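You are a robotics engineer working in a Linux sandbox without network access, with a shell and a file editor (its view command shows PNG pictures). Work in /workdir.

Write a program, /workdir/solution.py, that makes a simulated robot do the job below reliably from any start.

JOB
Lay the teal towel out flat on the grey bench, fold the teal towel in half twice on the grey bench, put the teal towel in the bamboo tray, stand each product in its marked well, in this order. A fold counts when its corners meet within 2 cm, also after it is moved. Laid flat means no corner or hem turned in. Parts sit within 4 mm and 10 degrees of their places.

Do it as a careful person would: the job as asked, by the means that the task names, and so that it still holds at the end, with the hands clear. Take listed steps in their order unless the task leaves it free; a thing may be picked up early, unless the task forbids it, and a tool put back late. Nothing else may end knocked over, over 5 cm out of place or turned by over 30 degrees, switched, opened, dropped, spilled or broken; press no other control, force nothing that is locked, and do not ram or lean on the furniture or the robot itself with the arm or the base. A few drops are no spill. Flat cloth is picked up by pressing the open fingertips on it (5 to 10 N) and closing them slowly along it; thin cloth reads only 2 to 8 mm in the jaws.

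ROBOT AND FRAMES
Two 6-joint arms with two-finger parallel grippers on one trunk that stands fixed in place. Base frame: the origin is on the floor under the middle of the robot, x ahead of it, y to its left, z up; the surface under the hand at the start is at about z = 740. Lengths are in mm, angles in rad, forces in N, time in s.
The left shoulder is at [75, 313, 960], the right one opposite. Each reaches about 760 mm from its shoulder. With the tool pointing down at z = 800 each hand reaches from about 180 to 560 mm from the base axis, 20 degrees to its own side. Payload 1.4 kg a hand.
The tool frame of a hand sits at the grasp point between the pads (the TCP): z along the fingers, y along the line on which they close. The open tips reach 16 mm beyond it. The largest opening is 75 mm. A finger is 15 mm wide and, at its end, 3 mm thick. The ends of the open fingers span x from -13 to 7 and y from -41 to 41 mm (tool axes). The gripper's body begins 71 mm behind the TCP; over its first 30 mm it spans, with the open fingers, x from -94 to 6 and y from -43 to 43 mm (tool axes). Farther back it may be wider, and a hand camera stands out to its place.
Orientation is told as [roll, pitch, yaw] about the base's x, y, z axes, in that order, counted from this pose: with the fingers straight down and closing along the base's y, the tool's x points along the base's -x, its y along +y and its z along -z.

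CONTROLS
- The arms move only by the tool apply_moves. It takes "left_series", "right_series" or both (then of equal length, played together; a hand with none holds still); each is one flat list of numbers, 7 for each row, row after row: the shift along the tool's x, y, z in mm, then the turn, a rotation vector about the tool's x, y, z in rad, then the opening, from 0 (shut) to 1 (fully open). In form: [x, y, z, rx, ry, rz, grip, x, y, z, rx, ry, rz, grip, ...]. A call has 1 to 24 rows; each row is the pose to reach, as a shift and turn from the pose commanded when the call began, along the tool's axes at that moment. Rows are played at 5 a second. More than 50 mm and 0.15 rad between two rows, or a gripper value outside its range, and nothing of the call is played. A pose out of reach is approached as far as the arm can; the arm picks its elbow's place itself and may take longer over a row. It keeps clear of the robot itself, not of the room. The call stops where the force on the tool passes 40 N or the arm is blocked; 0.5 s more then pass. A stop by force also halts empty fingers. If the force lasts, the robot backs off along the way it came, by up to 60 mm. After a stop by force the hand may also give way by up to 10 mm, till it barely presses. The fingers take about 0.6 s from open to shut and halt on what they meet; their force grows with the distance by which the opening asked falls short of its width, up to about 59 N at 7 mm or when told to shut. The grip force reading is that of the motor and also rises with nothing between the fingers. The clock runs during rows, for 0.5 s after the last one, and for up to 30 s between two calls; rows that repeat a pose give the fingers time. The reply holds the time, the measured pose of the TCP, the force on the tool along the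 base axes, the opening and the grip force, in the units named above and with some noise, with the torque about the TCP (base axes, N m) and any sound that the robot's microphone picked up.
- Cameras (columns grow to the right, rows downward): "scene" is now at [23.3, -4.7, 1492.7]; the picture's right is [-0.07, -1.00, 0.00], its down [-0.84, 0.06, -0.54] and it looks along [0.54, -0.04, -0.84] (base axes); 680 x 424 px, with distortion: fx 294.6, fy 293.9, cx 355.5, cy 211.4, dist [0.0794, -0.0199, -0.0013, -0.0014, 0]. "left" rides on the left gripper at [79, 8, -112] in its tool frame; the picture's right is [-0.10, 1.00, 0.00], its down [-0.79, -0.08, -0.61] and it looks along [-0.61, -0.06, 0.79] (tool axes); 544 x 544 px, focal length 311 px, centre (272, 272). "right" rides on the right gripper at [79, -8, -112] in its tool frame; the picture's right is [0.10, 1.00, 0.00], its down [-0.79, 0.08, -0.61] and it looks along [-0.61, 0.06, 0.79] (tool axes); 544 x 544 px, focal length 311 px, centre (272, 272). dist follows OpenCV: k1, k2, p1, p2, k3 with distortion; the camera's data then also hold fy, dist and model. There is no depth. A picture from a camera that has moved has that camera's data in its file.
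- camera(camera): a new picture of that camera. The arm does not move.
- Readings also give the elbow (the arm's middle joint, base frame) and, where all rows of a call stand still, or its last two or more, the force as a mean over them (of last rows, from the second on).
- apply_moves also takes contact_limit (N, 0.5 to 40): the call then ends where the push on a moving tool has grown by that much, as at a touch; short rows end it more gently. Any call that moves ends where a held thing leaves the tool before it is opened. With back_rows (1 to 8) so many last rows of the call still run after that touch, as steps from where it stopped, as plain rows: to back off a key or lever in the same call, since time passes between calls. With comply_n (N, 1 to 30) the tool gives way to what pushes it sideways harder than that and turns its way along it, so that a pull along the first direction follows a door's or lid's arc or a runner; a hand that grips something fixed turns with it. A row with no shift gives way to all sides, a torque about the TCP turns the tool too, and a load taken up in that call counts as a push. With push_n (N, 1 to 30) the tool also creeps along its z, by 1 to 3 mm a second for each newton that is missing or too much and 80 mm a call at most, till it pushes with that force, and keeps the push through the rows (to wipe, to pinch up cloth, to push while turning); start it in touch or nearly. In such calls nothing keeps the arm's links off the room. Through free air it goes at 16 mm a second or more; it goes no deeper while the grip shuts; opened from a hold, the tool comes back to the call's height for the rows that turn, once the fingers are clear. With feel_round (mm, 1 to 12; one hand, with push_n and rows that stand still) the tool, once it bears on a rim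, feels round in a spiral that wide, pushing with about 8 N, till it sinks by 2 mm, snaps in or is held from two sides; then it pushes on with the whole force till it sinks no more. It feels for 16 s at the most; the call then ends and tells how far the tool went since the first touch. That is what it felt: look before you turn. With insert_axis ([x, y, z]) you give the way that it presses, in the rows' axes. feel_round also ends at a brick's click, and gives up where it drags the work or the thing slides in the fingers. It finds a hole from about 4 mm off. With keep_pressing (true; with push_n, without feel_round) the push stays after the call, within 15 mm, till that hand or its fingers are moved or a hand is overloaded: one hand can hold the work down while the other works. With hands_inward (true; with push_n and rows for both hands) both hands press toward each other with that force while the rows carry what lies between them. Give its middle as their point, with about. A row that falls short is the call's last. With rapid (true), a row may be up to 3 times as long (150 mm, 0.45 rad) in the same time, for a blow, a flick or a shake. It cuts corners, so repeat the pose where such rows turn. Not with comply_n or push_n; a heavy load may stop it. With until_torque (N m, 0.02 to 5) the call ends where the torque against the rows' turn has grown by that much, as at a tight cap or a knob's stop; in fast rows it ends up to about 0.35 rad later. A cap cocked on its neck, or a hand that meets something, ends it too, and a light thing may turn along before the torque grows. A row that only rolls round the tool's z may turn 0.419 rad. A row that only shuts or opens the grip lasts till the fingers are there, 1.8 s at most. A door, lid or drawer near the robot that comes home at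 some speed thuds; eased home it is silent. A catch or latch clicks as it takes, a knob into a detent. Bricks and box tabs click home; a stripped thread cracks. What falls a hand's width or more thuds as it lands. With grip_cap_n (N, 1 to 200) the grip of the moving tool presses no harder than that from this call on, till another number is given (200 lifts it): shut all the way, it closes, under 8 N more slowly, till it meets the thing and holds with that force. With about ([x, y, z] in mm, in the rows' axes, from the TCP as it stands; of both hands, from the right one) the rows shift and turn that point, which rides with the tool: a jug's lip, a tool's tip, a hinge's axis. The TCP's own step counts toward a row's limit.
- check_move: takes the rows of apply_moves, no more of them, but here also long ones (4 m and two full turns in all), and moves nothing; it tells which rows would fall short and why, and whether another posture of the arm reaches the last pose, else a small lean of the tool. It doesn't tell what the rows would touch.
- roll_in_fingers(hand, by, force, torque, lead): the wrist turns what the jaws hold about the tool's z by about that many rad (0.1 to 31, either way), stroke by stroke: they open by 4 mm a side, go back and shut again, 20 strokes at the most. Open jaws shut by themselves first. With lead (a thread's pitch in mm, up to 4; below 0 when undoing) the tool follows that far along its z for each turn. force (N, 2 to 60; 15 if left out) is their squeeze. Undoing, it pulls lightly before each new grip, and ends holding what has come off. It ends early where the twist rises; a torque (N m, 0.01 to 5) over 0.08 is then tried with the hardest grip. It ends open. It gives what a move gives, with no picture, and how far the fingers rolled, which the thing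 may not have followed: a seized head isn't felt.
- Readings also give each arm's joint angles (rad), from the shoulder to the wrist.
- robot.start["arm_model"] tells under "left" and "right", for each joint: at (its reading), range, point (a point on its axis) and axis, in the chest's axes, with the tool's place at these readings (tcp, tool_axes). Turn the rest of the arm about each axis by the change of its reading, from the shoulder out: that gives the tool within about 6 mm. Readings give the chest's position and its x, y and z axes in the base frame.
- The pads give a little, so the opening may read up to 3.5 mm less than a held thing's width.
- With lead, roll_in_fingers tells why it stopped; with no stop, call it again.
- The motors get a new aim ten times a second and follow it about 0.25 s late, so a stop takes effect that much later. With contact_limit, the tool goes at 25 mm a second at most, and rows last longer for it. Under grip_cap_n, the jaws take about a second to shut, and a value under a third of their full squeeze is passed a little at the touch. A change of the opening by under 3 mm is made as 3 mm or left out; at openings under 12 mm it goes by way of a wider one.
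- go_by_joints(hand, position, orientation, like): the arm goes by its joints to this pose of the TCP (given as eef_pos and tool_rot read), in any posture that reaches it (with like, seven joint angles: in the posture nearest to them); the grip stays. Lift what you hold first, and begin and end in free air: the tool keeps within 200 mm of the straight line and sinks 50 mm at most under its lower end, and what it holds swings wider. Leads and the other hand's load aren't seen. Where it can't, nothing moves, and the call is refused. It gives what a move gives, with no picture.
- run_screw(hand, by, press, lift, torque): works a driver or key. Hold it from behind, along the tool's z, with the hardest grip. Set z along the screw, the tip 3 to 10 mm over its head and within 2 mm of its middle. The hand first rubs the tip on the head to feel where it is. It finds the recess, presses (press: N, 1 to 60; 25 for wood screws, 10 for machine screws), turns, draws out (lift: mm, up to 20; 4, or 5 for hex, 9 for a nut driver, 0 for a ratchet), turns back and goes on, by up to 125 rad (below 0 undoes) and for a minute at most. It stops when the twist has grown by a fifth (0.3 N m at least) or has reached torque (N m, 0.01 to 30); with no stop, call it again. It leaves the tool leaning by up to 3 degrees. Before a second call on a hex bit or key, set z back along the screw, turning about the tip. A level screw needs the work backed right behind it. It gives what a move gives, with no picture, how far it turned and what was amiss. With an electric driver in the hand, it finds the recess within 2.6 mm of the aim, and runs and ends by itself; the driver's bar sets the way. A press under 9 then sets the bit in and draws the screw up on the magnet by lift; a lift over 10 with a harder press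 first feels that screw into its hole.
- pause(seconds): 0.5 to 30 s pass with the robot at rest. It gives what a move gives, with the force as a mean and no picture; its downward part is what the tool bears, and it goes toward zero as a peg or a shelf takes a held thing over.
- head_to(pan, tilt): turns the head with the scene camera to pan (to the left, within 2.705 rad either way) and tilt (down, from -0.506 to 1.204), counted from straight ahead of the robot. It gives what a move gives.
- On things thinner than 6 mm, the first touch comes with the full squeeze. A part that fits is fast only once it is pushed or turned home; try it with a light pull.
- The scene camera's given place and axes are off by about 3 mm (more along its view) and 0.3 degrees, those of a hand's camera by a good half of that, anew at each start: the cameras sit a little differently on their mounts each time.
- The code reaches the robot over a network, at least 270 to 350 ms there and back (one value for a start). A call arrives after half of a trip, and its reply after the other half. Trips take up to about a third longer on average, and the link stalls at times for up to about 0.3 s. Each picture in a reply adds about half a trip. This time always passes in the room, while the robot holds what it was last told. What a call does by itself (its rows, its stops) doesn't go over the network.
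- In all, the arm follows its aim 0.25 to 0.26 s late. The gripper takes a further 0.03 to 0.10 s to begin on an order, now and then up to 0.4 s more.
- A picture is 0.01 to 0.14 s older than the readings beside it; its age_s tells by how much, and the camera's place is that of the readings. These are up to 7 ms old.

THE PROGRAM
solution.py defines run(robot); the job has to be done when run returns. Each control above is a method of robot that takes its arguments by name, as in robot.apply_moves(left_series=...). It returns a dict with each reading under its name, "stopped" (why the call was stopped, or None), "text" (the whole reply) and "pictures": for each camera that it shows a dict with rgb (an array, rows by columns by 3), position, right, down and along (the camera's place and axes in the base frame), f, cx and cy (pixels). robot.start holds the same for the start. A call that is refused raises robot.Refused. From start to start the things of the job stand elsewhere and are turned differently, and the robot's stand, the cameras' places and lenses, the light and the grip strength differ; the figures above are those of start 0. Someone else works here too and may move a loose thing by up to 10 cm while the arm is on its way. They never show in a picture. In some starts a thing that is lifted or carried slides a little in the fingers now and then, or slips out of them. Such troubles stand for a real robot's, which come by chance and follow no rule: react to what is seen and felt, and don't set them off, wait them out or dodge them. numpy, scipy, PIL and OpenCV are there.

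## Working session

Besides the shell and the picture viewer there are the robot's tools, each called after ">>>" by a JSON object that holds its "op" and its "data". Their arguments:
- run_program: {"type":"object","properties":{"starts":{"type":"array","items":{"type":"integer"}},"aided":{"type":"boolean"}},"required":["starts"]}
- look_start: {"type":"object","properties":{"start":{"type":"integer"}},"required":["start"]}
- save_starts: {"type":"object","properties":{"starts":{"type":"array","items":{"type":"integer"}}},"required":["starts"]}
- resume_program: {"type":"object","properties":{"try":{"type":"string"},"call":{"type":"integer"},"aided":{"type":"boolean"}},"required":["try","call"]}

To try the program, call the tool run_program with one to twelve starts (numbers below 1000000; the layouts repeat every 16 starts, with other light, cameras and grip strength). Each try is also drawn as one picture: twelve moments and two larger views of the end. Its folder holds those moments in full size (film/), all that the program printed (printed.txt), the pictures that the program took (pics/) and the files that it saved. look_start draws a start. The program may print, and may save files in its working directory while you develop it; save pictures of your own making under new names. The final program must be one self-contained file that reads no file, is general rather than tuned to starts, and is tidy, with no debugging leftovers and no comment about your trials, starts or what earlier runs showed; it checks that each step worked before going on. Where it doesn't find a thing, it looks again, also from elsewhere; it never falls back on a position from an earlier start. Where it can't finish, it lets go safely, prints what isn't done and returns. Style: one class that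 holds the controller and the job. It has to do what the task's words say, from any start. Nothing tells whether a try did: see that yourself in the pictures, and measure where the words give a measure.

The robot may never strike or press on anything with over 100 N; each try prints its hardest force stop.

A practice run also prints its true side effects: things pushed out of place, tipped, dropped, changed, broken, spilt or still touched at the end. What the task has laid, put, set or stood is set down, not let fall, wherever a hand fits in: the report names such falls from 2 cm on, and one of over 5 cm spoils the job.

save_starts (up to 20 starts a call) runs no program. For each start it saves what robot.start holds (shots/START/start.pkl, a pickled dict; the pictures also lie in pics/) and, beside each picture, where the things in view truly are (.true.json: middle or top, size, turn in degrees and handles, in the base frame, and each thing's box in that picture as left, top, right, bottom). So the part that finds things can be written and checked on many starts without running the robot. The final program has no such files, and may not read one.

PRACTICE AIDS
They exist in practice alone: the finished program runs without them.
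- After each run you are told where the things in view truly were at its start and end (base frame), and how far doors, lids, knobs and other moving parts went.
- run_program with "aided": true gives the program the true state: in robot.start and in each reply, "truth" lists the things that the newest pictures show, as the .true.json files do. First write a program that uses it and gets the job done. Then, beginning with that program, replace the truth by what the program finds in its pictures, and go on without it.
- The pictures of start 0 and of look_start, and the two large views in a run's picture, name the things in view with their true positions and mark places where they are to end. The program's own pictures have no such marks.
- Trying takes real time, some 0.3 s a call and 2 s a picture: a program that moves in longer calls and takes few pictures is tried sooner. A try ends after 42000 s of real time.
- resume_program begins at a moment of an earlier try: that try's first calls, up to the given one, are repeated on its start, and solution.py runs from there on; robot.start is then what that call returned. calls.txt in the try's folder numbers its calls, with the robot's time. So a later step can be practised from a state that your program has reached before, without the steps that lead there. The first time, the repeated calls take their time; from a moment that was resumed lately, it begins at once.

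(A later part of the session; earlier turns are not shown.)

```bash
cd /workdir; cat src/c_see.py src/d_towel.py
```

```text
    # -------------------------------------------------------------- pictures

    def look(self, camera):
        """A new picture, white-balanced on the bench, with the camera's true place."""
        picture = self.robot.camera(camera=camera)["pictures"][camera]
        view = {
            "camera": camera,
            "given": (np.array(picture["position"], float),
                      np.array([picture[axis] for axis in ("right", "down", "along")], float).T),
            "focal": np.array([picture["f"], picture.get("fy", picture["f"])]),
            "centre": np.array([picture["cx"], picture["cy"]]) - 0.5,
            "dist": picture.get("dist", [0] * 5),
            "slack": np.zeros(6),
        }
        rgb = np.asarray(picture["rgb"], "f4")
        clear = np.ones(rgb.shape[:2], "u1")
        if camera in HANDS:
            view["read"] = self.read_pose(camera)
        self.aim_camera(view)
        for hand in HANDS:
            for part in self.arm_parts(hand, hand == camera):
                if hand == camera or ((part - view["eye"]) @ view["axes"][:, 2]).min() > 20:
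                    cv2.fillConvexPoly(clear, cv2.convexHull(project(view, part).astype("i4")), 0)
        view["clear"] = clear.astype("f4")
        pixels = project(view, ground(200, 900, -500, 500, BENCH, 8))
        colours = sample(rgb, pixels)[sample(view["clear"], pixels) > 0.99]
        if len(colours) < 20:
            colours = rgb.reshape(-1, 3)
        darkest = colours.min(1)
        view["rgb"] = rgb / np.median(colours[darkest >= 0.8 * np.percentile(darkest, 95)], 0).clip(20)
        return view

    def overlook(self):
        """A picture of the whole bench with the hands out of the way."""
        self.park()
        return self.look("scene")

    def arm_parts(self, hand, own_view):
        """Points whose convex hulls cover the arm; for its own camera only the gripper."""
        p, R = self.pose(hand)
        half = self.gap(hand) / 2
        parts = [[(x, y, z) for x in (12, -96) for y in (-46, 46) for z in (-66, -130)]]
        for side in (-1, 1):
            parts.append([(x, side * (half + y), 17) for x in (6, -8) for y in (-2, 4)]
                         + [(x, side * (half + y), z) for x in (12, -82) for y in (-2, 27) for z in (-48, -72)])
        parts = [np.array(part) @ R.T + p for part in parts]
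        if not own_view:
            joints = [*arm_joints(hand, p, R)[0][1:5], R @ [-44, 0, -110] + p]
            links = [(*pair, 48) for pair in zip(joints, joints[1:])] + [(joints[3], R @ [92, 0, -115] + p, 24)]
            ball = unit(np.indices((3, 3, 3)).reshape(3, -1).T - 1.0)
            parts += [np.r_[a + radius * ball, b + radius * ball] for a, b, radius in links]
        return parts

    def aim_camera(self, view):
        """Set the view's eye and axes from its given place and the calibration, and for a hand its true pose."""
        eye, axes = view["given"]
        camera = view["camera"]
        mount = self.mounts[camera]
        if camera in HANDS:
            p, R = view["read"]
            true_p, true_R = self.true_pose(camera, p, R)
            eye, axes = true_p + true_R @ R.T @ (eye - p), true_R @ R.T @ axes
        view["eye"] = eye + axes @ mount[:3] + view["slack"][:3]
        view["axes"] = turn(view["slack"][3:]) @ axes @ turn(mount[3:])
        if camera in HANDS:
            twist = turn(view["slack"][3:])
            view["tool"] = eye + view["slack"][:3] + twist @ (true_p - eye), twist @ true_R

    # -------------------------------------------------------------- fitting edge models to pictures

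    def trace(self, view, spots, across, span, contrast=None):
        """Search span pixels to each side of these spots for an edge with the given contrast, or with any. Gives
        the edges' pixels, their strengths (0 where there is none), and where the spot is in plain view."""
        step = max(0.5, span / 20)
        offsets = np.arange(-span - 3 * step, span + 3.1 * step, step)
        pixels = spots[:, None] + offsets[:, None] * across[:, None]
        if ("light", step) not in view:
            view["light", step] = cv2.GaussianBlur(view["rgb"] ** 2, (0, 0), 1.4 * step)
        light = sample(view["light", step], pixels)
        clear = sample(view["clear"], pixels) > 0.99
        rise = (light[:, 4:] - light[:, :-4]) * (clear[:, 4:] & clear[:, :-4])[..., None]
        if contrast is None:
            weight = 0.7 / (light[:, 5:-1] + light[:, 1:-5] + 0.03)
            steps = [np.linalg.norm(weight * part, axis=2) for part in (rise[:, :-2], rise[:, 1:-1], rise[:, 2:])]
        else:
            steps = [(contrast[:, None] * part).sum(2) for part in (rise[:, :-2], rise[:, 1:-1], rise[:, 2:])]
        before, peak, after = steps
        offsets, rows = offsets[3:-3], np.arange(len(spots))
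        strong = (peak >= before) & (peak > after) & (peak > 0.05) & (before > 0) & (after > 0)
        best = (strong * np.minimum(peak, 0.6 if contrast is None else 0.3) * (1 - 0.5 * (offsets / span) ** 2)).argmax(1)
        before, peak, after = before[rows, best], peak[rows, best], after[rows, best]
        shift = offsets[best] + step / 2 * (before - after) / np.minimum(before - 2 * peak + after, -1e-6)
        visible = clear[:, len(offsets) // 2 + 3]
        return spots + shift[:, None] * across, peak * (strong[rows, best] & visible), visible

    def match_edges(self, view, name, span):
        """Search for a thing's expected edges; gives points, pixels and directions, and how many are in view."""
        candidates, normals, contrast, coarse = EDGES[name]
        if view["camera"] == "scene":
            span = min(span, 4)
        pose = self.things[name]
        candidates, normals = placed(pose, candidates), placed((0, 0, pose[2]), normals)
        spots = project(view, candidates)
        along = project(view, candidates[:, 0] + 0.1 * np.cross(UP, normals)) - spots[:, 0]
        across = unit(along[:, ::-1] * [1, -1])
        across *= np.sign(((project(view, candidates[:, 0] + 0.1 * normals) - spots[:, 0]) * across).sum(1))[:, None]
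        outermost = np.arange(len(spots)), (spots * across[:, None]).sum(2).argmax(1)
        pixels, strength, visible = self.trace(view, spots[outermost], across, span, contrast)
        visible &= coarse | (span <= 8)
        if name == "bench" and view["camera"] == "scene":
            visible &= normals[:, 0] > -0.5  # the robot's own deck hides the near edge
        found = visible & (strength > 0)
        return candidates[outermost][found], pixels[found], across[found], visible.sum()

    def fit(self, views, names, spans, calibrate=(), still=False, slack=1.0):
        """Fit the named things' edges to the views, by moving the things (unless they are still), each view's
        camera within its slack, and the cameras to calibrate. Gives each view's share of edges that match."""
        hands = [hand for hand in HANDS if hand in calibrate]
        blocks = {name: (self.things[name], np.array([30, 30, 10]) * (1e-5 if still else 1)) for name in names}
        for i, view in enumerate(views):
            blocks[i] = view["slack"], slack * np.repeat([1, 0.003], 3)
        for camera in calibrate:
            blocks["mount", camera] = self.mounts[camera], np.repeat([1.2, 0.002] if camera in HANDS else [2, 0.003], 3)
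        for hand in hands:
            blocks["joints", hand] = self.errors[hand], [0.02, 0.05, 0.06, 0.07, 0.04, 0.04] + [0.015] * 4
        ends = np.cumsum([len(values) for values, _ in blocks.values()])
        columns = {key: slice(end - len(blocks[key][0]), end) for key, end in zip(blocks, ends)}
        prior = np.diag(1 / np.concatenate([sigma for _, sigma in blocks.values()]) ** 2)
        for hand in hands:  # the joints' errors mostly cancel out at the fingertips
            p = np.array([400, 300 * SIDE[hand], 780])
            pivots, axes, shares, _ = arm_joints(hand, p, facing())
            shift = np.cross(axes, p - pivots).T @ shares / 5
            prior[columns["joints", hand], columns["joints", hand]] += shift.T @ shift
        counts = np.zeros((len(views), len(names), 2))
        for span in spans:
            matches = {(i, name): self.match_edges(view, name, span) for i, view in enumerate(views) for name in names}
            for _ in range(3):
                system = prior.copy()
                slope = prior @ np.concatenate([values * (key not in names) for key, (values, _) in blocks.items()])
                steps = {name: self.things[name].copy() for name in names}
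                for (i, name), (points, pixels, across, visible) in matches.items():
                    error, rows = self.edge_errors(views[i], i, name, points, pixels, across, calibrate)
                    jacobian = np.zeros((len(error), len(prior)))
                    for key, part in rows.items():
                        jacobian[:, columns[key]] = part
                    weight = (1 + (error / (0.3 * span)) ** 2) ** -2 / (0.6 * span) ** 2
                    system += jacobian.T @ (jacobian * weight[:, None])
                    slope += jacobian.T @ (weight * error)
                    counts[i, names.index(name)] = (abs(error) < 1).sum(), visible
                change = np.linalg.solve(system, -slope)
                for key, (values, _) in blocks.items():
                    values += change[columns[key]]
                for view in views:
                    self.aim_camera(view)
                for (i, name), (points, *rest) in matches.items():
                    matches[i, name] = placed(self.things[name], relative(steps[name], points)), *rest
        return counts[..., 0].sum(1) / np.maximum(counts[..., 1].sum(1), 40)

    def lock_on(self, view, names):
        """A first guess at an arm's errors: of several tries, the one whose edges fit its picture best."""
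        hand, best = view["camera"], (-1, None)
        for pitch in np.radians([0, -3, 3]):
            for side in np.radians([0, -2.5, 2.5]):
                self.errors[hand][:] = np.r_[-0.45 * side, 0.7 * pitch, -0.9 * pitch, 1.2 * pitch, side, np.zeros(5)]
                self.mounts[hand][:] = view["slack"][:] = 0
                self.aim_camera(view)
                share = self.fit([view], names, (24, 14, 8, 5, 3), [hand], still=True)[0]
                if share > best[0]:
                    best = share, self.errors[hand].copy()
        self.errors[hand][:] = best[1]
        self.mounts[hand][:] = view["slack"][:] = 0
        self.aim_camera(view)
        return best[0]

    def edge_errors(self, view, index, name, points, pixels, across, calibrate):
        """How far the points lie from their edges, in pixels, and how that changes with each block of unknowns."""
        error, *nudged = (((project(view, points + d) - pixels) * across).sum(1)
                          for d in np.vstack([np.zeros(3), 0.01 * np.eye(3)]))
        push = (np.array(nudged) - error).T / 0.01
        twist = np.cross(points - view["eye"], push)
        spin = np.radians(np.cross(points - at_height(self.things[name], 0), push)[:, 2])
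        rows = {name: np.c_[push[:, :2], spin], index: -np.c_[push, twist]}
        camera = view["camera"]
        if camera in calibrate:
            rows["mount", camera] = -np.c_[push @ view["axes"], twist @ view["axes"]]
            if camera in HANDS:
                pivots, axes, shares, _ = arm_joints(camera, *view["read"])
                rows["joints", camera] = -(np.cross(points[:, None] - pivots, push[:, None]) * axes).sum(2) @ shares
        return error, rows

    # -------------------------------------------------------------- finding the furniture

    def find_bench(self, view):
        """The bench's pose, from its far edge and its two side edges."""
        grid = ground(450, 1400, -1000, 1000, BENCH, 4)
        grey = sample(view["rgb"], project(view, grid)).min(2) > 0.5
        grey = cv2.morphologyEx(grey.astype("u1"), cv2.MORPH_OPEN, np.ones((9, 9)))
        outline = max(cv2.findContours(grey, cv2.RETR_EXTERNAL, cv2.CHAIN_APPROX_NONE)[0], key=cv2.contourArea)[:, 0]
        outline = grid[outline[:, 1], outline[:, 0]]
        best = (0, None)
        for yaw in np.arange(-20, 20.5, 0.5):
            x, y, _ = placed((0, 0, -yaw), outline).T
            xs, ys = np.arange(400, 800, 4), np.arange(-300, 300, 4)
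            far = (abs(x - 425 - xs[:, None]) < 8).sum(1)
            sides = (abs(abs(y - ys[:, None]) - 595) < 8).sum(1)
            if far.max() + sides.max() > best[0]:
                centre = placed((0, 0, yaw), [xs[far.argmax()], ys[sides.argmax()], 0])
                best = far.max() + sides.max(), np.array([centre[0], centre[1], yaw])
        return best[1]

    def find_wooden(self, view, name):
        """The pose of the tray or the caddy that fits a level view of the bench best, near the last one if any."""
        scale = 0.4

        def detail(rgb):
            log = np.log(rgb.astype("f4") + 0.06)
            layers = np.dstack([log.mean(2), 1.5 * (log[..., 0] - log[..., 1]), 1.5 * (log[..., 2] - log[..., 1])])
            wide = 12 if name == "caddy" else 30
            return cv2.GaussianBlur(layers, (0, 0), 2 * scale) - cv2.GaussianBlur(layers, (0, 0), wide * scale)

        size = 270 if name == "caddy" else 370
        window = (100, 1000, -750, 650)
        if name in self.things:
            window = self.things[name][[0, 0, 1, 1]] + np.array([-1, 1, -1, 1]) * (size / 2 + 115)
        grid = ground(*window, CADDY_TOP, 1 / scale)
        level = detail(sample(view["rgb"], project(view, grid), 0.8))
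        patch = ground(-size / 2, size / 2, -size / 2, size / 2, 0, 1 / scale)
        best = (-1, None)
        for yaw in range(0, 360 if name == "caddy" else 90, 5):
            x, y, _ = np.moveaxis(placed((0, 0, -yaw), patch), -1, 0)
            model = np.full(patch.shape, 0.9)
            model[(abs(x) < 100) & (abs(y) < 65) if name == "caddy" else np.maximum(abs(x), abs(y)) < 120] = WOOD
            for well_x, well_y, radius, colour in WELLS.values() if name == "caddy" else ():
                model[np.hypot(x - well_x, y - well_y) < radius] = WOOD / 2
                model[(abs(x - well_x) < 25.5) & (abs(y - label_row(well_y)) < 6)] = colour
            _, score, _, (column, row) = cv2.minMaxLoc(cv2.matchTemplate(level, detail(model), cv2.TM_CCORR_NORMED))
            if score > best[0]:
                best = score, np.array([*(grid[row, column, :2] + size / 2), yaw], float)
        return best[1]

    # -------------------------------------------------------------- calibrating

    def viewpoint(self, hand, target, distance, yaw=0, tilt=20, roll=0):
        """A pose from which the hand's camera sees the target clear of the fingers; yaw counts from the arm."""
        R = facing(bearing(target - arm_base(hand)) + yaw, tilt, roll)
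        return target - R @ (distance * np.array([-0.22, 0, 0.975]) + [79, 8 * SIDE[hand], -112]), R

    def survey(self, names=("tray", "caddy")):
        """Find the tray or the caddy in the scene camera's picture, if need be with the head turned aside."""
        def fits(name):
            return name in self.things and self.fit([view], [name], (4, 4, 2))[0] > 0.45

        pan, tilt = self.head
        known = {name: pose.copy() for name, pose in self.things.items()}
        for aside in (0, 0.3, -0.3):
            if aside:
                self.reading = self.robot.head_to(pan=pan + aside, tilt=tilt)
            view = self.overlook()
            if "bench" not in self.things:
                known["bench"] = self.things["bench"] = self.find_bench(view)
            for name in names:
                if not fits(name):
                    self.things[name] = self.find_wooden(view, name)
            missing = [name for name in names if not fits(name)]
            if not missing:
                break
            self.things = {name: pose.copy() for name, pose in known.items()}
        if aside:
            self.reading = self.robot.head_to(pan=pan, tilt=tilt)
        if missing:
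            raise Unfinished(f"the {missing[0]} isn't to be seen")
        return view

    def calibrate(self):
        """Measure both arms' errors and the cameras' mounts from a few pictures of the furniture."""
        views = [self.survey()]
        self.fit(views, FURNITURE, (4, 4, 2))
        targets = {"left": at_height(self.things["caddy"], 760), "right": at_height(self.things["tray"], 760)}
        angles = {"left": [(340, 0, 35, 0), (280, -60, 20, 30), (280, 60, 20, -30)],
                  "right": [(330, 0, 10, 0), (300, 80, 10, -20), (320, -40, 20, 20)]}
        for i in range(3):
            self.travel({hand: self.viewpoint(hand, targets[hand], *angles[hand][i]) for hand in HANDS})
            for hand in HANDS:
                views.append(self.look(hand))
                if i == 0:
                    self.lock_on(views[-1], FURNITURE)
        return self.fit(views, FURNITURE, (14, 8, 5, 3, 2, 2), HANDS + ("scene",))

    # -------------------------------------------------------------- seeing the towel

    def towel_outline(self, view, z=CLOTH - 1, folded=False):
        """The towel's outline at height z, anticlockwise in steps of 1 mm, and which of it is in plain view."""
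        light = cv2.GaussianBlur(view["rgb"], (0, 0), 0.7) ** 2
        grid = ground(160, 900, -680, 520, z, 1.0)
        pixels = project(view, grid)
        red, green, blue = np.moveaxis(sample(light, pixels), -1, 0)
        clear = sample(view["clear"], pixels) > 0.99
        teal, sheen = ((green > ratio * red + 0.01) & (blue > 0.53 * green) & (blue < 1.4 * green) & clear
                       for ratio in (1.75, 1.2 if folded else 1.75))
        teal = cv2.morphologyEx(teal.astype("u1"), cv2.MORPH_OPEN, np.ones((3, 3)))
        teal = cv2.morphologyEx(teal, cv2.MORPH_CLOSE, np.ones((41, 41))) & sheen  # cloth seen aslant looks pale
        outlines = cv2.findContours(teal, cv2.RETR_EXTERNAL, cv2.CHAIN_APPROX_NONE)[0]
        if not outlines or max(map(cv2.contourArea, outlines)) < 400:
            return None, None
        cells = max(outlines, key=cv2.contourArea)[::-1, 0]
        plain = cv2.erode(clear.astype("u1"), np.ones((7, 7)))[cells[:, 1], cells[:, 0]]
        points = gaussian_filter1d(grid[cells[:, 1], cells[:, 0]], 1.5, axis=0, mode="wrap")
        run = np.r_[0, np.linalg.norm(np.diff(points, axis=0), axis=1).cumsum()]
        steps = np.arange(0, run[-1])
        return np.array([np.interp(steps, run, column) for column in points.T]).T, np.interp(steps, run, plain) > 0.5

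    def towel_corners(self, view, z=CLOTH - 1, folded=False):
        """The outline's corners as (point, inward bearing, merit), the most like a free corner of the towel first."""
        outline, plain = self.towel_outline(view, z, folded)
        if outline is None:
            return []
        ahead, behind = (unit(np.roll(outline, n, 0) - outline) for n in (-18, 18))
        bend = np.degrees(np.arctan2(np.cross(ahead, behind)[:, 2], (ahead * behind).sum(1))) % 360
        corners = []
        for i in np.flatnonzero((bend == minimum_filter1d(bend, 25, mode="wrap")) & (bend < 140)):
            sides, lengths = [], []
            for way in (1, -1):
                index = (i + way * np.arange(5, 70)) % len(outline)
                seen = outline[index[:np.r_[plain[index], False].argmin()]]
                if len(seen) >= 10:
                    middle = seen[:20].mean(0)
                    along = np.linalg.svd(seen[:20] - middle)[2][0]
                    along *= np.sign(along @ (middle - outline[i]))
                    sides.append((middle, along))
                    lengths.append(np.r_[abs(np.cross(along, seen - middle)[:, 2]) < 3, False].argmin())
            if len(sides) == 2:
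                (a, u), (b, v) = sides
                angle = (bearing(v) - bearing(u)) % 360
                point = a + u * np.cross(b - a, v)[2] / np.cross(u, v)[2] if 30 < angle < 150 else outline[i]
                blunt = np.linalg.norm(outline - point, axis=1).min()
                merit = min(lengths) / 2 - 0.7 * max(0, abs(angle - 90) - 8) - 5 * max(0, blunt - 3)
                corners.append((point if blunt < 8 else outline[i], bearing(u) + angle / 2, merit))
        return sorted(corners, key=lambda corner: -corner[2])

    def towel_quad(self, view, layers=1):
        """The outline's four outermost points (near right, far right, far left, near left), the lengths of the
        sides that start at them, and the outline's share of the open towel's area."""
        outline, _ = self.towel_outline(view, BENCH + 4 * min(layers, 3))
        if outline is None:
            raise Unfinished("the towel isn't to be seen")
        angle = squared(cv2.minAreaRect(outline[:, :2].astype("f4"))[2])
        quad = np.array([outline[(outline @ heading(angle + a)).argmax()] for a in (-135, -45, 45, 135)])
        sides = np.linalg.norm(quad - np.roll(quad, -1, 0), axis=1)
        return quad, sides, cv2.contourArea(outline[:, :2].astype("f4")) / TOWEL ** 2

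    def towel_end(self, view, near, outward, across, height):
        """Where the towel's side, seen from beside it, ends in the outward direction; None if not near the point.
        The end is measured in a plane that faces the camera, so that its height matters little."""
        outline, plain = self.towel_outline(view, BENCH + 2, True)
        if outline is None:
            return None
        axes, origin = np.array([outward, across, UP]), at_height(near, BENCH)
        points, eye = (outline - origin) @ axes.T, axes @ (view["eye"] - origin)
        end = 0
        for window in (70, 32):
            side = points[abs(points[:, 0] - end + window) < window / 2, 1].min(initial=99)
            sight = np.array([0, side - eye[1], height - eye[2]])
            profile = eye + (points - eye) * ((sight @ sight) / ((points - eye) @ sight))[:, None]
            reach = np.where(np.hypot(profile[:, 1] - side, profile[:, 2] - height) < 16, profile[:, 0], -999)
            end = reach.max()
        return near + end * outward + side * across if np.hypot(end, side) < 60 and plain[reach.argmax()] else None

    def layer_corners(self, view, quad, index):
        """The layers' corners at one corner of the folded towel, from a view straight down on it: the outline's
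        corners there and, last, the corner of the top layer. None if they aren't to be seen."""
        grid = ground(-100, 35, -100, 35, 0, 0.5)
        axes = corner_axes(quad, index)
        log = np.log(sample(view["rgb"], project(view, quad[index] + grid @ axes)) + 0.03)
        red, green, blue = np.moveaxis(cv2.GaussianBlur(log, (0, 0), 1.3), -1, 0)
        teal = (green - red > 0.12) & (green - blue < 0.4) & (green - blue > -0.25)
        teal = cv2.morphologyEx(teal.astype("u1"), cv2.MORPH_OPEN, np.ones((3, 3)))
        if not teal[60:130, 60:130].any():
            return None
        gx, gy = (cv2.Sobel(green - cv2.GaussianBlur(green, (0, 0), 3), -1, i, 1 - i) for i in (1, 0))
        lines = np.linalg.norm(cv2.GaussianBlur(np.dstack([gx * gx - gy * gy, 2 * gx * gy]), (0, 0), 2), axis=2)
        plain = cv2.distanceTransform(teal & (lines < 9 * np.median(lines[teal > 0])), cv2.DIST_L2, 5) > 8.5
        faces, pieces = (cv2.connectedComponents(mask.astype("u1"))[1] for mask in (plain, teal))
        top, whole = (grid[labels == np.bincount(labels[60:130, 60:130].ravel(), minlength=2)[1:].argmax() + 1]
                      for labels in (faces, pieces))
        if not len(top):
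            return None
        ends = np.array([whole[(whole @ heading(angle)).argmax()] for angle in range(-5, 96, 5)])
        sharp = (np.linalg.norm(ends[2:] - ends[:-2], axis=1) < 4) & (ends[1:-1].min(1) > -50)
        return quad[index] + np.r_[ends[1:-1][sharp], [top[(top @ heading(45)).argmax()] + (5.5, 3.5, 0)]] @ axes

    def flap_on_top(self, view, quad, index):
        """Whether edges show on the stack's top behind its loose corners, as where one of them is turned back."""
        pixels = project(view, quad[index] + ground(-125, -40, -125, -25, 0, 1) @ corner_axes(quad, index))
        green = np.log(sample(view["rgb"], pixels)[..., 1] + 0.03)
        clear = cv2.erode((sample(view["clear"], pixels) > 0.99).astype("u1"), np.ones((13, 13))) > 0
        return (abs(cv2.GaussianBlur(green, (0, 0), 1) - cv2.GaussianBlur(green, (0, 0), 3))[clear] > 0.05).sum() > 250
```

```bash
cd /workdir; cat dev/dbg.py dev/hooks.py dev/x28.py dev/x36.py; ls runs | tail -14; for s in 240 241 242 239 235 247; do echo == $s; cat runs/104_start$s/printed.txt | cut -c1-900; done
```

```text
import pickle, time, traceback
np.set_printoptions(suppress=True,linewidth=220,precision=1)
class Spy:
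    def __init__(s,robot): s.r=robot; s.start=robot.start; s.Refused=robot.Refused; s.log=open('log.tmp','wb'); s.n=0; s.truth={}; s.job=None; s.out=open('out.txt','w'); s.states={}; s.t0=time.time()
    def p(s,*a): print(*a,file=s.out,flush=True)
    def __getattr__(s,name):
        def f(**k):
            import sys
            fr=sys._getframe(1); where=[]
            while fr and len(where)<7: where.append(fr.f_code.co_name); fr=fr.f_back
            where=[w for w in where if w not in('play','move','f','run','main','<module>','<dictcomp>','<listcomp>')][:3]
            r=getattr(s.r,name)(**k); s.n+=1; j=s.job
            pickle.dump((name,k,r,j and pickle.dumps((j.errors,j.mounts,j.things,j.products)),where,s.n),s.log)
            for t in r.get('truth',[]): s.truth[t['name']]=t
            if name=='camera':
                t={t['name']:t for t in r.get('truth',[])}.get('teal towel')
                s.p(s.n,'cam',k['camera'],'/'.join(where),*([np.array(t['own_corners']).astype(int).tolist(),t['top_z'],t['lies_open']] if t and SHOW_TOWEL else []))
            if name=='apply_moves' and j:
                old=j.reading; j.reading=r
                x=[l for l in r['text'].split('\n') if l and not l.startswith(('left_','right_','clock','chest','head','left joints','right joints','stops so far'))]
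                for h in HANDS:
                    if h+'_series' in k:
                        p,R=j.pose(h); q,Q=j.aim(h)
                        s.p(s.n,r['clock'],'/'.join(where),h[0],'tips',j.tips(h),'err',p-q,np.degrees(rotvec(R@Q.T)),'F',r[h+'_contact_force'],'gap',r[h+'_finger_gap'])
                if x: s.p('     >>',x)
                j.reading=old
            return r
        return f
    def mark(s,tag):
        j=s.job; s.states[tag]=(s.n,pickle.dumps({k:v for k,v in j.__dict__.items() if k!='robot' and not callable(v)})); s.p('==== MARK',tag,s.n,j.reading.get('clock'),round(time.time()-s.t0))
    def save(s):
        s.log.close(); f=open('log.tmp','rb'); L=[]
        while f.peek(1): L.append(pickle.load(f))
        open('log.tmp','wb').close()
        pickle.dump((s.start,L),open('log.pkl','wb')); pickle.dump(s.states,open('states.pkl','wb'))
SHOW_TOWEL=True
def run(robot):
    spy=Spy(robot); global STATE; STATE=None
    if STATES and robot.start.get('clock',1)>0:
        def far(st):
            r=pickle.loads(st[1])['reading']
            if 'left_eef_pos' in robot.start: return sum(np.abs(np.array(r[k])-robot.start[k]).sum() for k in('left_eef_pos','right_eef_pos','clock'))
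            return np.abs(np.array(next(iter(robot.start['pictures'].values()))['position'])-pickle.loads(st[1]).get('_eye',0)).sum()
        STATE=min(STATES,key=far); spy.p('RESUME',STATE[2],far(STATE),list(robot.start)[:8])
    if STATE:
        j=Job.__new__(Job); j.__dict__.update(pickle.loads(STATE[1])); j.robot=spy; spy.n=STATE[0]
    else: j=Job(spy)
    spy.job=j
    try: main(j,spy)
    except Exception as e: print('EXC',repr(e)[:150]); spy.p(traceback.format_exc())
    spy.save()
ORD={}
def fmt(x): return str(np.round(x).astype(int).tolist()).replace(' ','')
def towel_hooks(j,s,limit):
    def corners(): return np.array(s.truth['teal towel']['own_corners'])
    def tw(layers,q,L,a): s.p('TW',layers,q.round().tolist(),L.round(),round(a,3),corners().tolist()); ORD['q']=q; s.mark('tw%d'%s.n)
    def gap(i,h,g,hid=0):
        c=corners(); s.p('PEEK',{11:'f1',17:'f2',22:'tray'}[round(h-BENCH)],'right',s.n,g)
        if h==BENCH+11:
            if i==3:
                r=np.argsort(c[:,1]); R=sorted(r[:2],key=lambda i:c[i,2]); Lf=sorted(r[2:],key=lambda i:c[i,2]); ORD['o']=[R[0],R[1],Lf[1],Lf[0]]
                A,B,C,D=c[ORD['o']]; u=unit(at_height(A+B-C-D,0)); F=np.array([u,np.cross(u,UP)]).T
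                print('f1',fmt([(B-A)@F,(C-D)@F*[-1,1]]),end='')
            print(' m%.0f'%g,end='' if i==3 else '|')
        else:
            A,B,C,D=c[ORD.get('o',[0,1,2,3])]; q=ORD['q']; q=np.roll(q,3-np.linalg.norm(q-c.mean(0),axis=1).argmin(),0); yaw=bearing(q[1]+q[2]-q[0]-q[3]); F=np.array([-heading(yaw),heading(yaw+90)]).T
            x=fmt(np.array([B-A,C-A,D-A])@F); d=np.linalg.norm(c[:,None,:2]-c[:,:2],axis=-1).max()
            print('TRAY' if h==BENCH+22 else '',x,'%.0f m%.0f h%.0f'%(d,g,hid),end='|')
    def again():
        print('AGAIN',int(j.reading['clock']),end=' '); s.mark('again%d'%s.n)
    def held(c):
        h='left' if j.holds('left') or j.pose('left')[0][2]<880 else 'right'
        s.p('HOLD',h,s.n,round(c[2]),j.gap(h)); ORD['new']=h
        print('%s%d/%.0f'%(h[0].upper(),c[2],j.gap(h)),end='')
    def hung(c):
        T=corners(); d=np.linalg.norm(T-j.tips('right'),axis=1); k=d.argmin(); s.p('HANG',s.n,d.round(),c)
        if ORD.pop('new',0)=='right': print('n%d'%(d<60).sum(),end='')
        if c is None: print('.',end='')
        else:
            e=np.linalg.norm(T[:,:2]-c[0][:2],axis=1); print('+' if e.min()<18 and (e.argmin()-k)%2 else '-',end='')
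    def top(h,o): print('%s%d:%.0f'%(h[0],o,j.gap(h)),end=' ')
    s.__dict__.update(top=top,tw=tw,gap=gap,again=again,held=held,hung=hung)
    p=s.p
    def guard(*a):
        p(*a)
        if a[0]=='DRAPE': print('D%d:%.0f,%.0f'%(a[1],j.gap('left'),j.gap('right'))+'s'*int(sum(a[3])>0),end='')
        if a[0]=='FOLDGAP': print('g%.0f,%.0f'%(j.gap('left'),j.gap('right')),end='')
        if a[0] in('PUSH','WALL'):
            t=s.truth['bamboo tray']; c=relative([*t['centre'][:2],squared(t['yaw'])],corners()[ORD.get('o',[0,1,2,3])])
            if a[0]=='WALL': print('A%.0f D%.0f/%.0f z%.0f'%(c[0,1],c[3,1],a[1],s.truth['teal towel']['top_z']),end='|')
        if a[0]=='FLAT':
            print(' %d'%(100*a[1]),end=' ')
            if j.reading['clock']>limit: raise RuntimeError('long')
    s.p=guard
def tru(s,name):
    t=next(t for k,t in s.truth.items() if 'small '+name in k); c=s.truth['facial caddy']
    return np.array(t['centre'])-placed([*c['centre'][:2],c['yaw']],(*WELLS[name][:2],CADDY_TOP+SHAPES[name][1]/2)),t['tilt']
def hooks(j,s):
    def note(name,off=None,axis=None,held=None,share=None,slack=None):
        t,tilt=tru(s,name)
        if off is None: s.p('PLUNGE',t,tilt); s.__dict__['tries']=s.__dict__.get('tries',0)+1; return
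        mid=off+SHAPES[name][1]/2*(axis-UP)
        s.p('NOTE',name,'foot',off,'true',t,'ERR',mid-t,'tilt',round(np.degrees(np.arccos(min(1,axis[2]))),1),tilt,'held',held[:3],round(share,2),slack[:3],np.degrees(slack[3:]),j.things['caddy'])
    def found(name,pose,scores):
        t=next(t for k,t in s.truth.items() if 'small '+name in k)
        s.p('FOUND',name,pose[:3]-t['centre'],round(np.degrees(np.arccos(pose[5]))),t['tilt'],scores.round(2).tolist())
    def done(name,tilt,ok):
        t,a=tru(s,name); good=abs(t[2]+14)<2 and a<5
        print(name[:2],s.__dict__.pop('tries',0),*([] if ok and good else [ok,t.round(),a]),end='|'); s.mark('done '+name)
        if j.reading['clock']>ORD['t']+700: raise RuntimeError('long')
    s.__dict__.update(note=note,found=found,done=done)
def main(j,s):
    global SHOW_TOWEL
    towel_hooks(j,s,620); hooks(j,s)
    j.calibrate(); s.mark('cal')
    try: print(j.do_towel(),int(j.reading['clock']),end=' ')
    except RuntimeError: print('LONG',end=' ')
    s.mark('stowed'); SHOW_TOWEL=False; ORD['t']=j.reading['clock']
    j.stand_products(); j.park(); print('END',int(j.reading['clock']))
def main(j,s):
    towel_hooks(j,s,9999); j.overlook()
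    c=np.array(s.truth['teal towel']['own_corners']); a=c[:,2].argmin(); d=max(((a+1)%4,(a-1)%4),key=lambda i:c[i,2]); b=(2*a-d)%4; ORD['o']=[a,b,(a+2)%4,d]
    print(j.stow(5)); j.overlook()
101_start216
102_start216
103_start216
104_start234
104_start235
104_start236
104_start237
104_start238
104_start239
104_start240
104_start241
104_start242
104_start243
104_start247
== 240
 33 R19/4n1+L29/4 82  92 D-175:5,5s 97 f1 [[5,5],[-5,5]] m11 m6|g6,8 [[4,7],[13,0],[-2,-8]] 17 m18 h17| [[3,5],[14,1],[2,1]] 14 m14 h18|TRAY [[4,5],[16,5],[-5,3]] 21 m21 h10|A91 D87/84 z780|TRAY [[3,5],[11,2],[-9,3]] 19 m19 h0|A99 D91/89 z777|TRAY [[3,4],[5,-2],[-3,4]] 10 m7 h-33|A108 D105/103 z779|True 441 ey 1|cr 1|se 1|ma 1|to 1|cl 1|END 747
== 241
 33 R17/5n1+L22/4 93  98 f1 [[2,-9],[-14,-2]] m18 m11|g6,9 [[6,-7],[-8,3],[-17,7]] 26 m26 h-6| [[6,-8],[-5,5],[-13,10]] 26 m27 h-15|r38:5 l41:4 AGAIN 313  88  94 D-171:4,5 98 f1 [[5,4],[-9,-7]] m14 m5|g6,9 [[5,4],[8,-6],[-4,-5]] 13 m15 h13|TRAY [[4,2],[10,-5],[-11,4]] 23 m21 h2|A71 D60/58 z783|AGAIN 571  21 EXC TypeError('slice indices must be integers or None or have an __index__ method')
== 242
 34 R18/5n1+L26/5 94  99 f1 [[8,-55],[-19,-22]] m47r41:0 r46:5 l41:4 AGAIN 240  84  90 D-179:4,7 98  101 f1 [[9,-4],[-12,-1]] m15 m14|g5,8 [[9,-4],[12,-3],[-23,-6]] 35 m36 h-7| [[10,-5],[12,-2],[-4,-1]] 16 m16 h17|TRAY [[8,-3],[11,2],[-8,5]] 19 m19 h4|A70 D62/128 z777|r38:5 R10/5n1..+L-1/4AGAIN 630  98 LONG ey 1|cr 1|ma 1|se 1|to 1|cl 1|END 938
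== 239
 33 R20/4n1+L22/4 82  94 D-176:4,5s 97  100 f1 [[6,4],[-8,6]] m13 m2|g7,8 [[8,6],[14,12],[4,6]] 18 m15 h17|TRAY [[5,7],[12,18],[-5,13]] 21 m18 h14|A93 D90/85 z782|TRAY [[5,8],[5,16],[-2,15]] 17 m7 h-1|A105 D105/104 z781|True 374 ey 1|cr 1|ma 1|se 1|to 2|cl 1|END 714
== 235
 33 R18/4n1+L26/4 91  97 f1 [[0,-12],[-10,-14]] m19 m16|g7,7 [[0,-11],[2,-6],[-6,2]] 14 m7 h11|TRAY [[0,-9],[0,-4],[-10,6]] 18 m41 h-72|A112 D104/101 z785|r38:0 r43:0 r48:3 R10/3n1+R13/3n1+R4/3n1.-R9/3n1.-L7/4AGAIN 478  56 EXC TypeError('slice indices must be integers or None or have an __index__ method')
== 247
 33 R17/5n1+L25/5 93  98 f1 [[5,-3],[-11,-11]] m16 m12|g7,9 [[4,0],[9,-12],[-8,-1]] 19 m17 h0|TRAY [[1,1],[6,-8],[-8,-2]] 15 m13 h2|A108 D100/98 z784|TRAY [[2,0],[5,-10],[-1,-2]] 11 m39 h-49|A110 D108/107 z784|r38:1 r43:1 r48:6 r41:6 r34:1 EXC TypeError('slice indices must be integers or None or have an __index__ method')
```

```bash
cd /workdir; for s in 240 241 242 239 235 247 236 238 243; do echo == $s; grep -E "push_stack|put_in_tray" runs/104_start$s/out.txt | grep -v cam | tail -9 | cut -c1-200; done; cat tmp/tv.py
```

```text
== 240
151 372.0 carry/push_stack/even_out r tips [ 410.9 -461.9  800.3] err [-2.5 -0.3 -5.2] [-0.5  0.8 -0.1] F [-2.1, 0.4, -0.8] gap 75.0
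156 389.0 carry/travel/push_stack r tips [ 433.4 -430.5  896.2] err [1.4 0.9 0.1] [-0.1 -0.6  0.6] F [-7.2, 3.9, -2.1] gap 75.0
157 392.5 carry/travel/push_stack r tips [ 397.6 -501.1  786.8] err [-0.5 -0.8  1.8] [-0.2  0.1  0.3] F [0.7, -1.0, 0.5] gap 75.0
158 398.2 carry/push_stack/even_out r tips [ 423.4 -433.9  758. ] err [-1.   1.1 -5.4] [ 0.   0.5 -0.1] F [0.2, -0.2, -1.5] gap 75.0
159 400.9 carry/push_stack/even_out r tips [ 423.9 -435.1  802.5] err [-0.6  0.  -5.7] [-0.1  0.2  0. ] F [0.6, -0.2, -1.9] gap 75.0
164 417.9 carry/travel/push_stack r tips [ 433.4 -419.6  896.5] err [0.6 0.7 0.5] [-0.1 -0.2  0.5] F [-1.2, 0.7, -1.0] gap 75.0
165 421.3 carry/travel/push_stack r tips [ 398.6 -488.3  787.8] err [ 1.5 -1.1  2.8] [-0.2  0.2  0.2] F [0.2, -0.1, 1.0] gap 75.0
166 427.0 carry/push_stack/even_out r tips [ 425.9 -413.8  748.3] err [ 0.9 -0.4 -2.9] [-0.4  0.3 -0. ] F [2.2, -0.9, 0.4] gap 75.0
167 430.0 carry/push_stack/even_out r tips [ 423.6 -413.9  802.3] err [-1.4 -0.5 -4.9] [-0.4  0.3 -0. ] F [-0.2, -0.4, -1.5] gap 75.0
== 241
223 522.5 carry/drape/put_in_tray r tips [ 380.6 -310.5  815.1] err [-2.6  0.   0.1] [-0.  -0.  -1.7] F [-0.5, 1.5, 0.1] gap 8.4
224 526.8 carry/drape/put_in_tray r tips [ 419.9 -414.8  772.4] err [ 2.5 -8.1  2.6] [-2.7 -0.6 -0.3] F [-1.9, -0.1, 0.8] gap 8.4
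225 528.2 set_opening/let_go/put_in_tray r tips [ 418.5 -410.1  772.4] err [ 1.1 -3.8  2.5] [-1.3 -0.5 -0.6] F [0.1, 0.7, 0.8] gap 59.6
229 537.8 carry/travel/push_stack r tips [ 445.  -470.9  788.8] err [-1.5 -2.1  3.8] [-0.5  0.  -0.3] F [-1.5, 0.6, 1.2] gap 74.4
230 543.4 carry/push_stack/even_out r tips [ 423.7 -405.6  762.1] err [-2.  -1.2 -4.9] [-0.7  0.5 -0.4] F [1.0, 0.5, -1.1] gap 74.4
231 545.8 carry/push_stack/even_out r tips [ 423.6 -405.9  801.3] err [-2.1 -1.5 -4.9] [-0.6  0.8 -0.4] F [0.3, -0.1, -1.7] gap 74.4
236 558.9 carry/travel/push_stack r tips [ 433.1 -423.7  785.5] err [-0.9  0.9  0.5] [-0.4  0.1 -0.1] F [-4.6, 2.8, 1.9] gap 74.4
237 564.5 carry/push_stack/even_out r tips [ 404.7 -345.9  754.4] err [-2.4 -0.  -4.7] [-0.1  0.6 -0.5] F [-4.9, 1.9, -0.4] gap 74.4
238 567.4 carry/push_stack/even_out r tips [ 405.9 -345.6  805.2] err [-1.2  0.3 -4.3] [-0.1  0.5 -0.5] F [1.1, -0.6, -1.0] gap 74.4
== 242
200 492.2 pinch/take_edge/put_in_tray r tips [329.3 -60.2 753.9] err [ 2.9  8.5 13.9] [3.5 0.5 0. ] F [-2.5, -3.5, 7.5] gap 8.6
202 500.6 carry/drape/put_in_tray r tips [ 327.4 -289.6  811.3] err [-1.3  3.9 -3.7] [ 0.6 -0.3 -1.3] F [1.2, 1.8, -0.4] gap 8.0
203 504.9 carry/drape/put_in_tray r tips [ 357.5 -399.2  769.8] err [ 2.3 -7.1  0. ] [-2.2 -0.4  0.2] F [-0.3, -0.9, 1.8] gap 7.8
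204 506.5 set_opening/let_go/put_in_tray r tips [ 357.  -396.4  769.5] err [ 1.7 -4.5 -0.4] [-1.6 -0.5  0.2] F [0.5, -0.2, 0.6] gap 60.0
208 515.5 carry/travel/push_stack r tips [ 382.1 -459.2  785.4] err [ 3.2 -2.7  0.4] [-0.1 -0.5  0.1] F [-0.2, -0.7, 0.9] gap 75.0
209 521.2 carry/push_stack/even_out r tips [ 358.5 -389.3  759.2] err [ 0.4  0.8 -5.6] [-0.1 -0.  -0.1] F [0.8, 0.0, -1.2] gap 75.0
210 523.9 carry/push_stack/even_out r tips [ 357.1 -388.7  804.8] err [-1.   1.4 -4.9] [ 0.1  0.4 -0.1] F [0.8, -0.3, -0.8] gap 75.0
== 239
135 320.8 carry/drape/put_in_tray r tips [ 337.5 -337.7  817.5] err [-1.   0.5 -1.3] [-0.1 -0.1 -1. ] F [-2.4, 0.4, -0.6] gap 8.9
136 325.7 carry/drape/put_in_tray r tips [ 361.8 -479.5  773.8] err [ 2.3 -6.1  3.9] [-1.7 -0.8 -0. ] F [-2.2, 0.5, 1.7] gap 8.7
137 327.0 set_opening/let_go/put_in_tray r tips [ 359.1 -476.9  771.5] err [-0.2 -3.7  1.6] [-1.1  0.1  0.1] F [-1.8, 1.8, 0.9] gap 60.2
141 336.2 carry/travel/push_stack r tips [ 383.7 -540.4  789.1] err [ 1.5 -1.9  4.1] [-0.2 -0.3  0.2] F [-0.7, 0.3, 0.7] gap 75.0
142 341.9 carry/push_stack/even_out r tips [ 368.8 -473.   763. ] err [-1.6 -1.1 -3.7] [-0.5  0.6 -0.1] F [-0.4, 0.1, -1.3] gap 75.0
143 344.4 carry/push_stack/even_out r tips [ 369.  -472.6  801.4] err [-1.4 -0.7 -4.5] [-0.5  0.5 -0.1] F [-0.4, 1.1, -0.9] gap 75.0
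148 358.0 carry/travel/push_stack r tips [ 375.8 -512.7  787.4] err [-1.  -2.4  2.4] [-0.3 -0.2  0.2] F [6.1, -3.9, -0.8] gap 75.0
149 363.7 carry/push_stack/even_out r tips [ 367.3 -447.8  764.4] err [-2.  -0.4 -4. ] [-0.1  0.1 -0.2] F [-0.4, -0.5, -1.0] gap 75.0
150 366.2 carry/push_stack/even_out r tips [ 368.8 -447.6  804.4] err [-0.5 -0.3 -3.1] [ 0.   0.3 -0.1] F [0.8, -0.3, -0.5] gap 75.0
== 235
114 267.6 pinch/take_edge/put_in_tray r tips [318.8 -96.2 752.8] err [ 9.1  2.7 11.9] [ 1.8 -1.1 -0.5] F [-4.5, -3.3, 8.0] gap 8.6
116 275.9 carry/drape/put_in_tray r tips [ 323.3 -329.5  811.1] err [1.8 3.4 1.2] [ 1.2 -0.5 -1.6] F [2.7, 0.7, -0.9] gap 7.7
117 279.3 carry/drape/put_in_tray r tips [ 330.1 -392.7  774.1] err [ 3.7 -4.6  4.3] [-1.7 -0.7 -0.3] F [0.6, -2.3, 1.7] gap 7.7
118 280.6 set_opening/let_go/put_in_tray r tips [ 328.4 -390.4  774.1] err [ 2.1 -2.6  4.1] [-0.6 -0.4 -0.4] F [-1.7, 0.9, 1.2] gap 59.8
122 289.7 carry/travel/push_stack r tips [ 346.1 -455.8  790.8] err [-0.  -0.6  5.8] [-0.  -0.7 -0.3] F [0.1, 0.1, 0.5] gap 74.9
123 295.4 carry/push_stack/even_out r tips [ 340.6 -388.4  764.9] err [ 0.6  0.3 -0. ] [ 0.2  0.  -0.8] F [-2.8, 1.7, 0.6] gap 74.9
124 297.8 carry/push_stack/even_out r tips [ 340.7 -389.2  804. ] err [ 0.7 -0.5 -0.1] [ 0.2  0.1 -0.6] F [0.4, 0.1, -1.3] gap 74.9
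== 247
114 265.3 carry/drape/put_in_tray r tips [ 383.7 -309.7  814.5] err [ 0.9  3.4 -3. ] [ 0.8  0.  -0.7] F [2.9, -0.2, -0.4] gap 8.1
115 270.7 carry/drape/put_in_tray r tips [ 336.2 -483.7  771.8] err [ 1.1 -5.8  2. ] [-2. -0.  0.] F [-1.7, 1.9, 1.4] gap 7.8
116 271.9 set_opening/let_go/put_in_tray r tips [ 336.5 -480.7  771. ] err [ 1.4 -3.1  1.1] [-0.8 -0.2  0. ] F [0.5, 0.4, 0.9] gap 60.3
120 281.4 carry/travel/push_stack r tips [ 335.7 -549.5  788.7] err [0.3 0.1 3.7] [-0.4 -0.3  0.2] F [-0.2, 0.3, 0.5] gap 74.9
121 287.1 carry/push_stack/even_out r tips [ 352.9 -484.   757.9] err [-1.   2.2 -3.5] [ 0.2  0.3 -0. ] F [3.5, -3.6, -2.4] gap 74.9
122 289.7 carry/push_stack/even_out r tips [ 352.5 -484.9  803.1] err [-1.5  1.3 -3.2] [ 0.2  0.2 -0.1] F [0.6, -0.6, -0.6] gap 74.9
127 303.6 carry/travel/push_stack r tips [ 344.1 -526.8  786.9] err [ 0.1 -0.1  1.9] [-0.1 -0.1  0.3] F [1.0, -0.5, 1.6] gap 74.9
128 309.3 carry/push_stack/even_out r tips [ 359.  -473.7  776.4] err [-0.6  1.4 -3.6] [ 0.2  0.1 -0.1] F [-0.9, -0.6, -1.8] gap 74.9
129 311.3 carry/push_stack/even_out r tips [ 358.7 -473.3  804.8] err [-0.8  1.7 -3.3] [ 0.2  0.2 -0.1] F [0.4, -0.4, -0.9] gap 74.9
== 236
223 528.3 carry/drape/put_in_tray r tips [ 422.4 -460.7  771.6] err [-6.2 -6.7  1.8] [-1.8  1.1 -0.5] F [-0.5, -0.2, 2.2] gap 8.4
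224 529.8 set_opening/let_go/put_in_tray r tips [ 423.9 -460.1  770.7] err [-4.8 -6.2  0.8] [-1.3  0.6 -0.4] F [0.2, 0.4, 0.8] gap 59.7
228 541.0 carry/travel/push_stack r tips [ 400.5 -518.7  787. ] err [-3.7 -4.1  2. ] [-0.9  0.7 -0.2] F [2.8, -1.2, 0.6] gap 74.5
229 546.7 carry/push_stack/even_out r tips [ 433.4 -459.2  762.2] err [-5.8 -2.4 -6.6] [-0.6  1.1 -0.5] F [6.6, -2.9, -3.0] gap 74.5
230 549.2 carry/push_stack/even_out r tips [ 434.  -459.9  801.4] err [-5.2 -3.2 -6.6] [-0.5  1.2 -0.5] F [6.3, -2.6, -2.5] gap 74.5
235 566.8 carry/travel/push_stack r tips [ 468.  -433.3  895.2] err [-2.9 -1.1 -0.8] [-0.2  0.5  0.1] F [-9.1, 4.2, -2.3] gap 74.5
236 570.5 carry/travel/push_stack r tips [ 422.3 -484.7  785.4] err [-5.5 -3.8  0.4] [-0.9  0.6 -0.1] F [0.9, -0.3, 1.2] gap 74.5
237 576.1 carry/push_stack/even_out r tips [ 441.2 -454.   796.9] err [-6.4 -1.9 -7. ] [-0.5  1.1 -0.4] F [-3.3, 1.2, -1.3] gap 74.5
238 577.4 carry/push_stack/even_out r tips [ 441.8 -454.4  804.1] err [-5.7 -2.4 -5.5] [-0.5  1.1 -0.5] F [-0.1, 0.2, -1.8] gap 74.5
== 238
145 350.4 carry/push_stack/even_out r tips [ 470.  -487.8  801.9] err [-4.2 -2.9 -4.9] [-0.6  0.9 -0.7] F [-1.2, 0.3, -1.5] gap 74.9
150 366.6 carry/travel/push_stack r tips [ 472.8 -470.9  896.9] err [-3.  -1.1  0.9] [-0.4  0.2 -0.4] F [2.0, -1.0, -0.2] gap 74.9
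151 369.3 carry/travel/push_stack r tips [ 468.  -531.8  786.5] err [-4.6 -2.3  1.5] [-0.5  0.3 -0.9] F [0.5, 0.1, 0.6] gap 74.9
152 375.0 carry/push_stack/even_out r tips [ 463.3 -479.6  775.3] err [-5.5 -2.1 -5.1] [-0.2  0.7 -1.1] F [-3.1, 2.1, -0.9] gap 74.9
153 377.1 carry/push_stack/even_out r tips [ 463.7 -479.2  803. ] err [-5.2 -1.7 -5.5] [-0.2  0.7 -1.1] F [-0.7, 0.0, -0.5] gap 74.9
158 393.4 carry/travel/push_stack r tips [ 471.6 -464.   896.8] err [-2.2 -1.4  0.8] [-0.6  0.3 -0.4] F [-8.4, 4.3, -2.3] gap 74.9
159 396.1 carry/travel/push_stack r tips [ 466.1 -523.4  788.9] err [-3.6 -3.4  3.9] [-0.6  0.3 -0.6] F [3.9, -3.4, 0.1] gap 74.9
160 401.8 carry/push_stack/even_out r tips [ 460.7 -472.3  777.6] err [-4.7 -1.8 -6.1] [-0.2  0.8 -0.6] F [1.7, -0.5, -1.1] gap 74.9
161 403.7 carry/push_stack/even_out r tips [ 460.4 -472.3  801. ] err [-5.  -1.8 -5.1] [-0.2  0.8 -0.6] F [0.3, 0.9, -0.2] gap 74.9
== 243
150 365.7 carry/drape/put_in_tray r tips [ 411.9 -471.5  771.5] err [-1.6 -2.1  1.6] [-1.   0.5 -0.1] F [0.6, -0.5, 0.7] gap 8.1
151 366.9 set_opening/let_go/put_in_tray r tips [ 413.1 -469.9  771.4] err [-0.5 -0.6  1.4] [-0.5  0.1 -0.2] F [-0.8, 0.3, -0.1] gap 59.7
155 378.0 carry/travel/push_stack r tips [ 399.2 -534.1  789.1] err [ 0.  -0.7  4.1] [-0.6  0.1  0.4] F [0.6, 0.9, 1.8] gap 74.8
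156 383.7 carry/push_stack/even_out r tips [ 426.8 -480.1  768.2] err [-2.7  1.1 -4.1] [-0.1  0.6 -0.1] F [0.8, -0.3, -1.3] gap 74.8
157 385.9 carry/push_stack/even_out r tips [ 426.8 -481.   801.3] err [-2.7  0.1 -4.6] [-0.   0.8 -0.1] F [-4.8, 4.7, -0.5] gap 74.8
162 403.6 carry/travel/push_stack r tips [ 455.8 -450.4  897.2] err [-0.2  0.3  1.2] [ 0.  -0.4  0.5] F [-1.3, -0.1, 0.7] gap 74.8
163 407.4 carry/travel/push_stack r tips [ 407.4 -511.5  788.2] err [-1.5 -0.4  3.2] [-0.7 -0.2  0.4] F [1.0, 0.8, 1.2] gap 74.8
164 413.1 carry/push_stack/even_out r tips [ 433.9 -464.2  774.7] err [-2.8  0.6 -4.1] [-0.2  0.6  0.1] F [-0.3, 1.0, -1.5] gap 74.8
165 415.2 carry/push_stack/even_out r tips [ 434.5 -464.5  802.1] err [-2.3  0.3 -4.7] [-0.2  0.7  0.1] F [0.3, 1.0, -1.3] gap 74.8
"tv.py RUN:lo:hi ... views rectified on the tray"
exec(open('/workdir/tmp/fl.py').read().split("if __name")[0])
ims=[]
for run in sys.argv[1:]:
  for j,v in scenes(run,os.environ.get('P',''),os.environ.get('C','scene,right').split(',')):
    T=j.things['tray']*[1,1,0]+[0,0,squared(j.things['tray'][2])]
    if v['c'] is None or abs(relative(T,v['c'])[:,:2]).max()>150: continue
    g=placed(T,ground(-140,140,-140,140,760,float(os.environ.get('S',0.9))).transpose(1,0,2)[::-1,::-1]); im=np.ascontiguousarray((sample(v['rgb'],project(v,g))[...,::-1]*250).clip(0,255).astype('u1'))
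    cv2.putText(im,'%s:%d'%(v['run'],v['n']),(2,12),0,0.45,(0,0,255),1,cv2.LINE_AA); ims.append(im)
sheet(ims,int(os.environ.get('W',6)))
```

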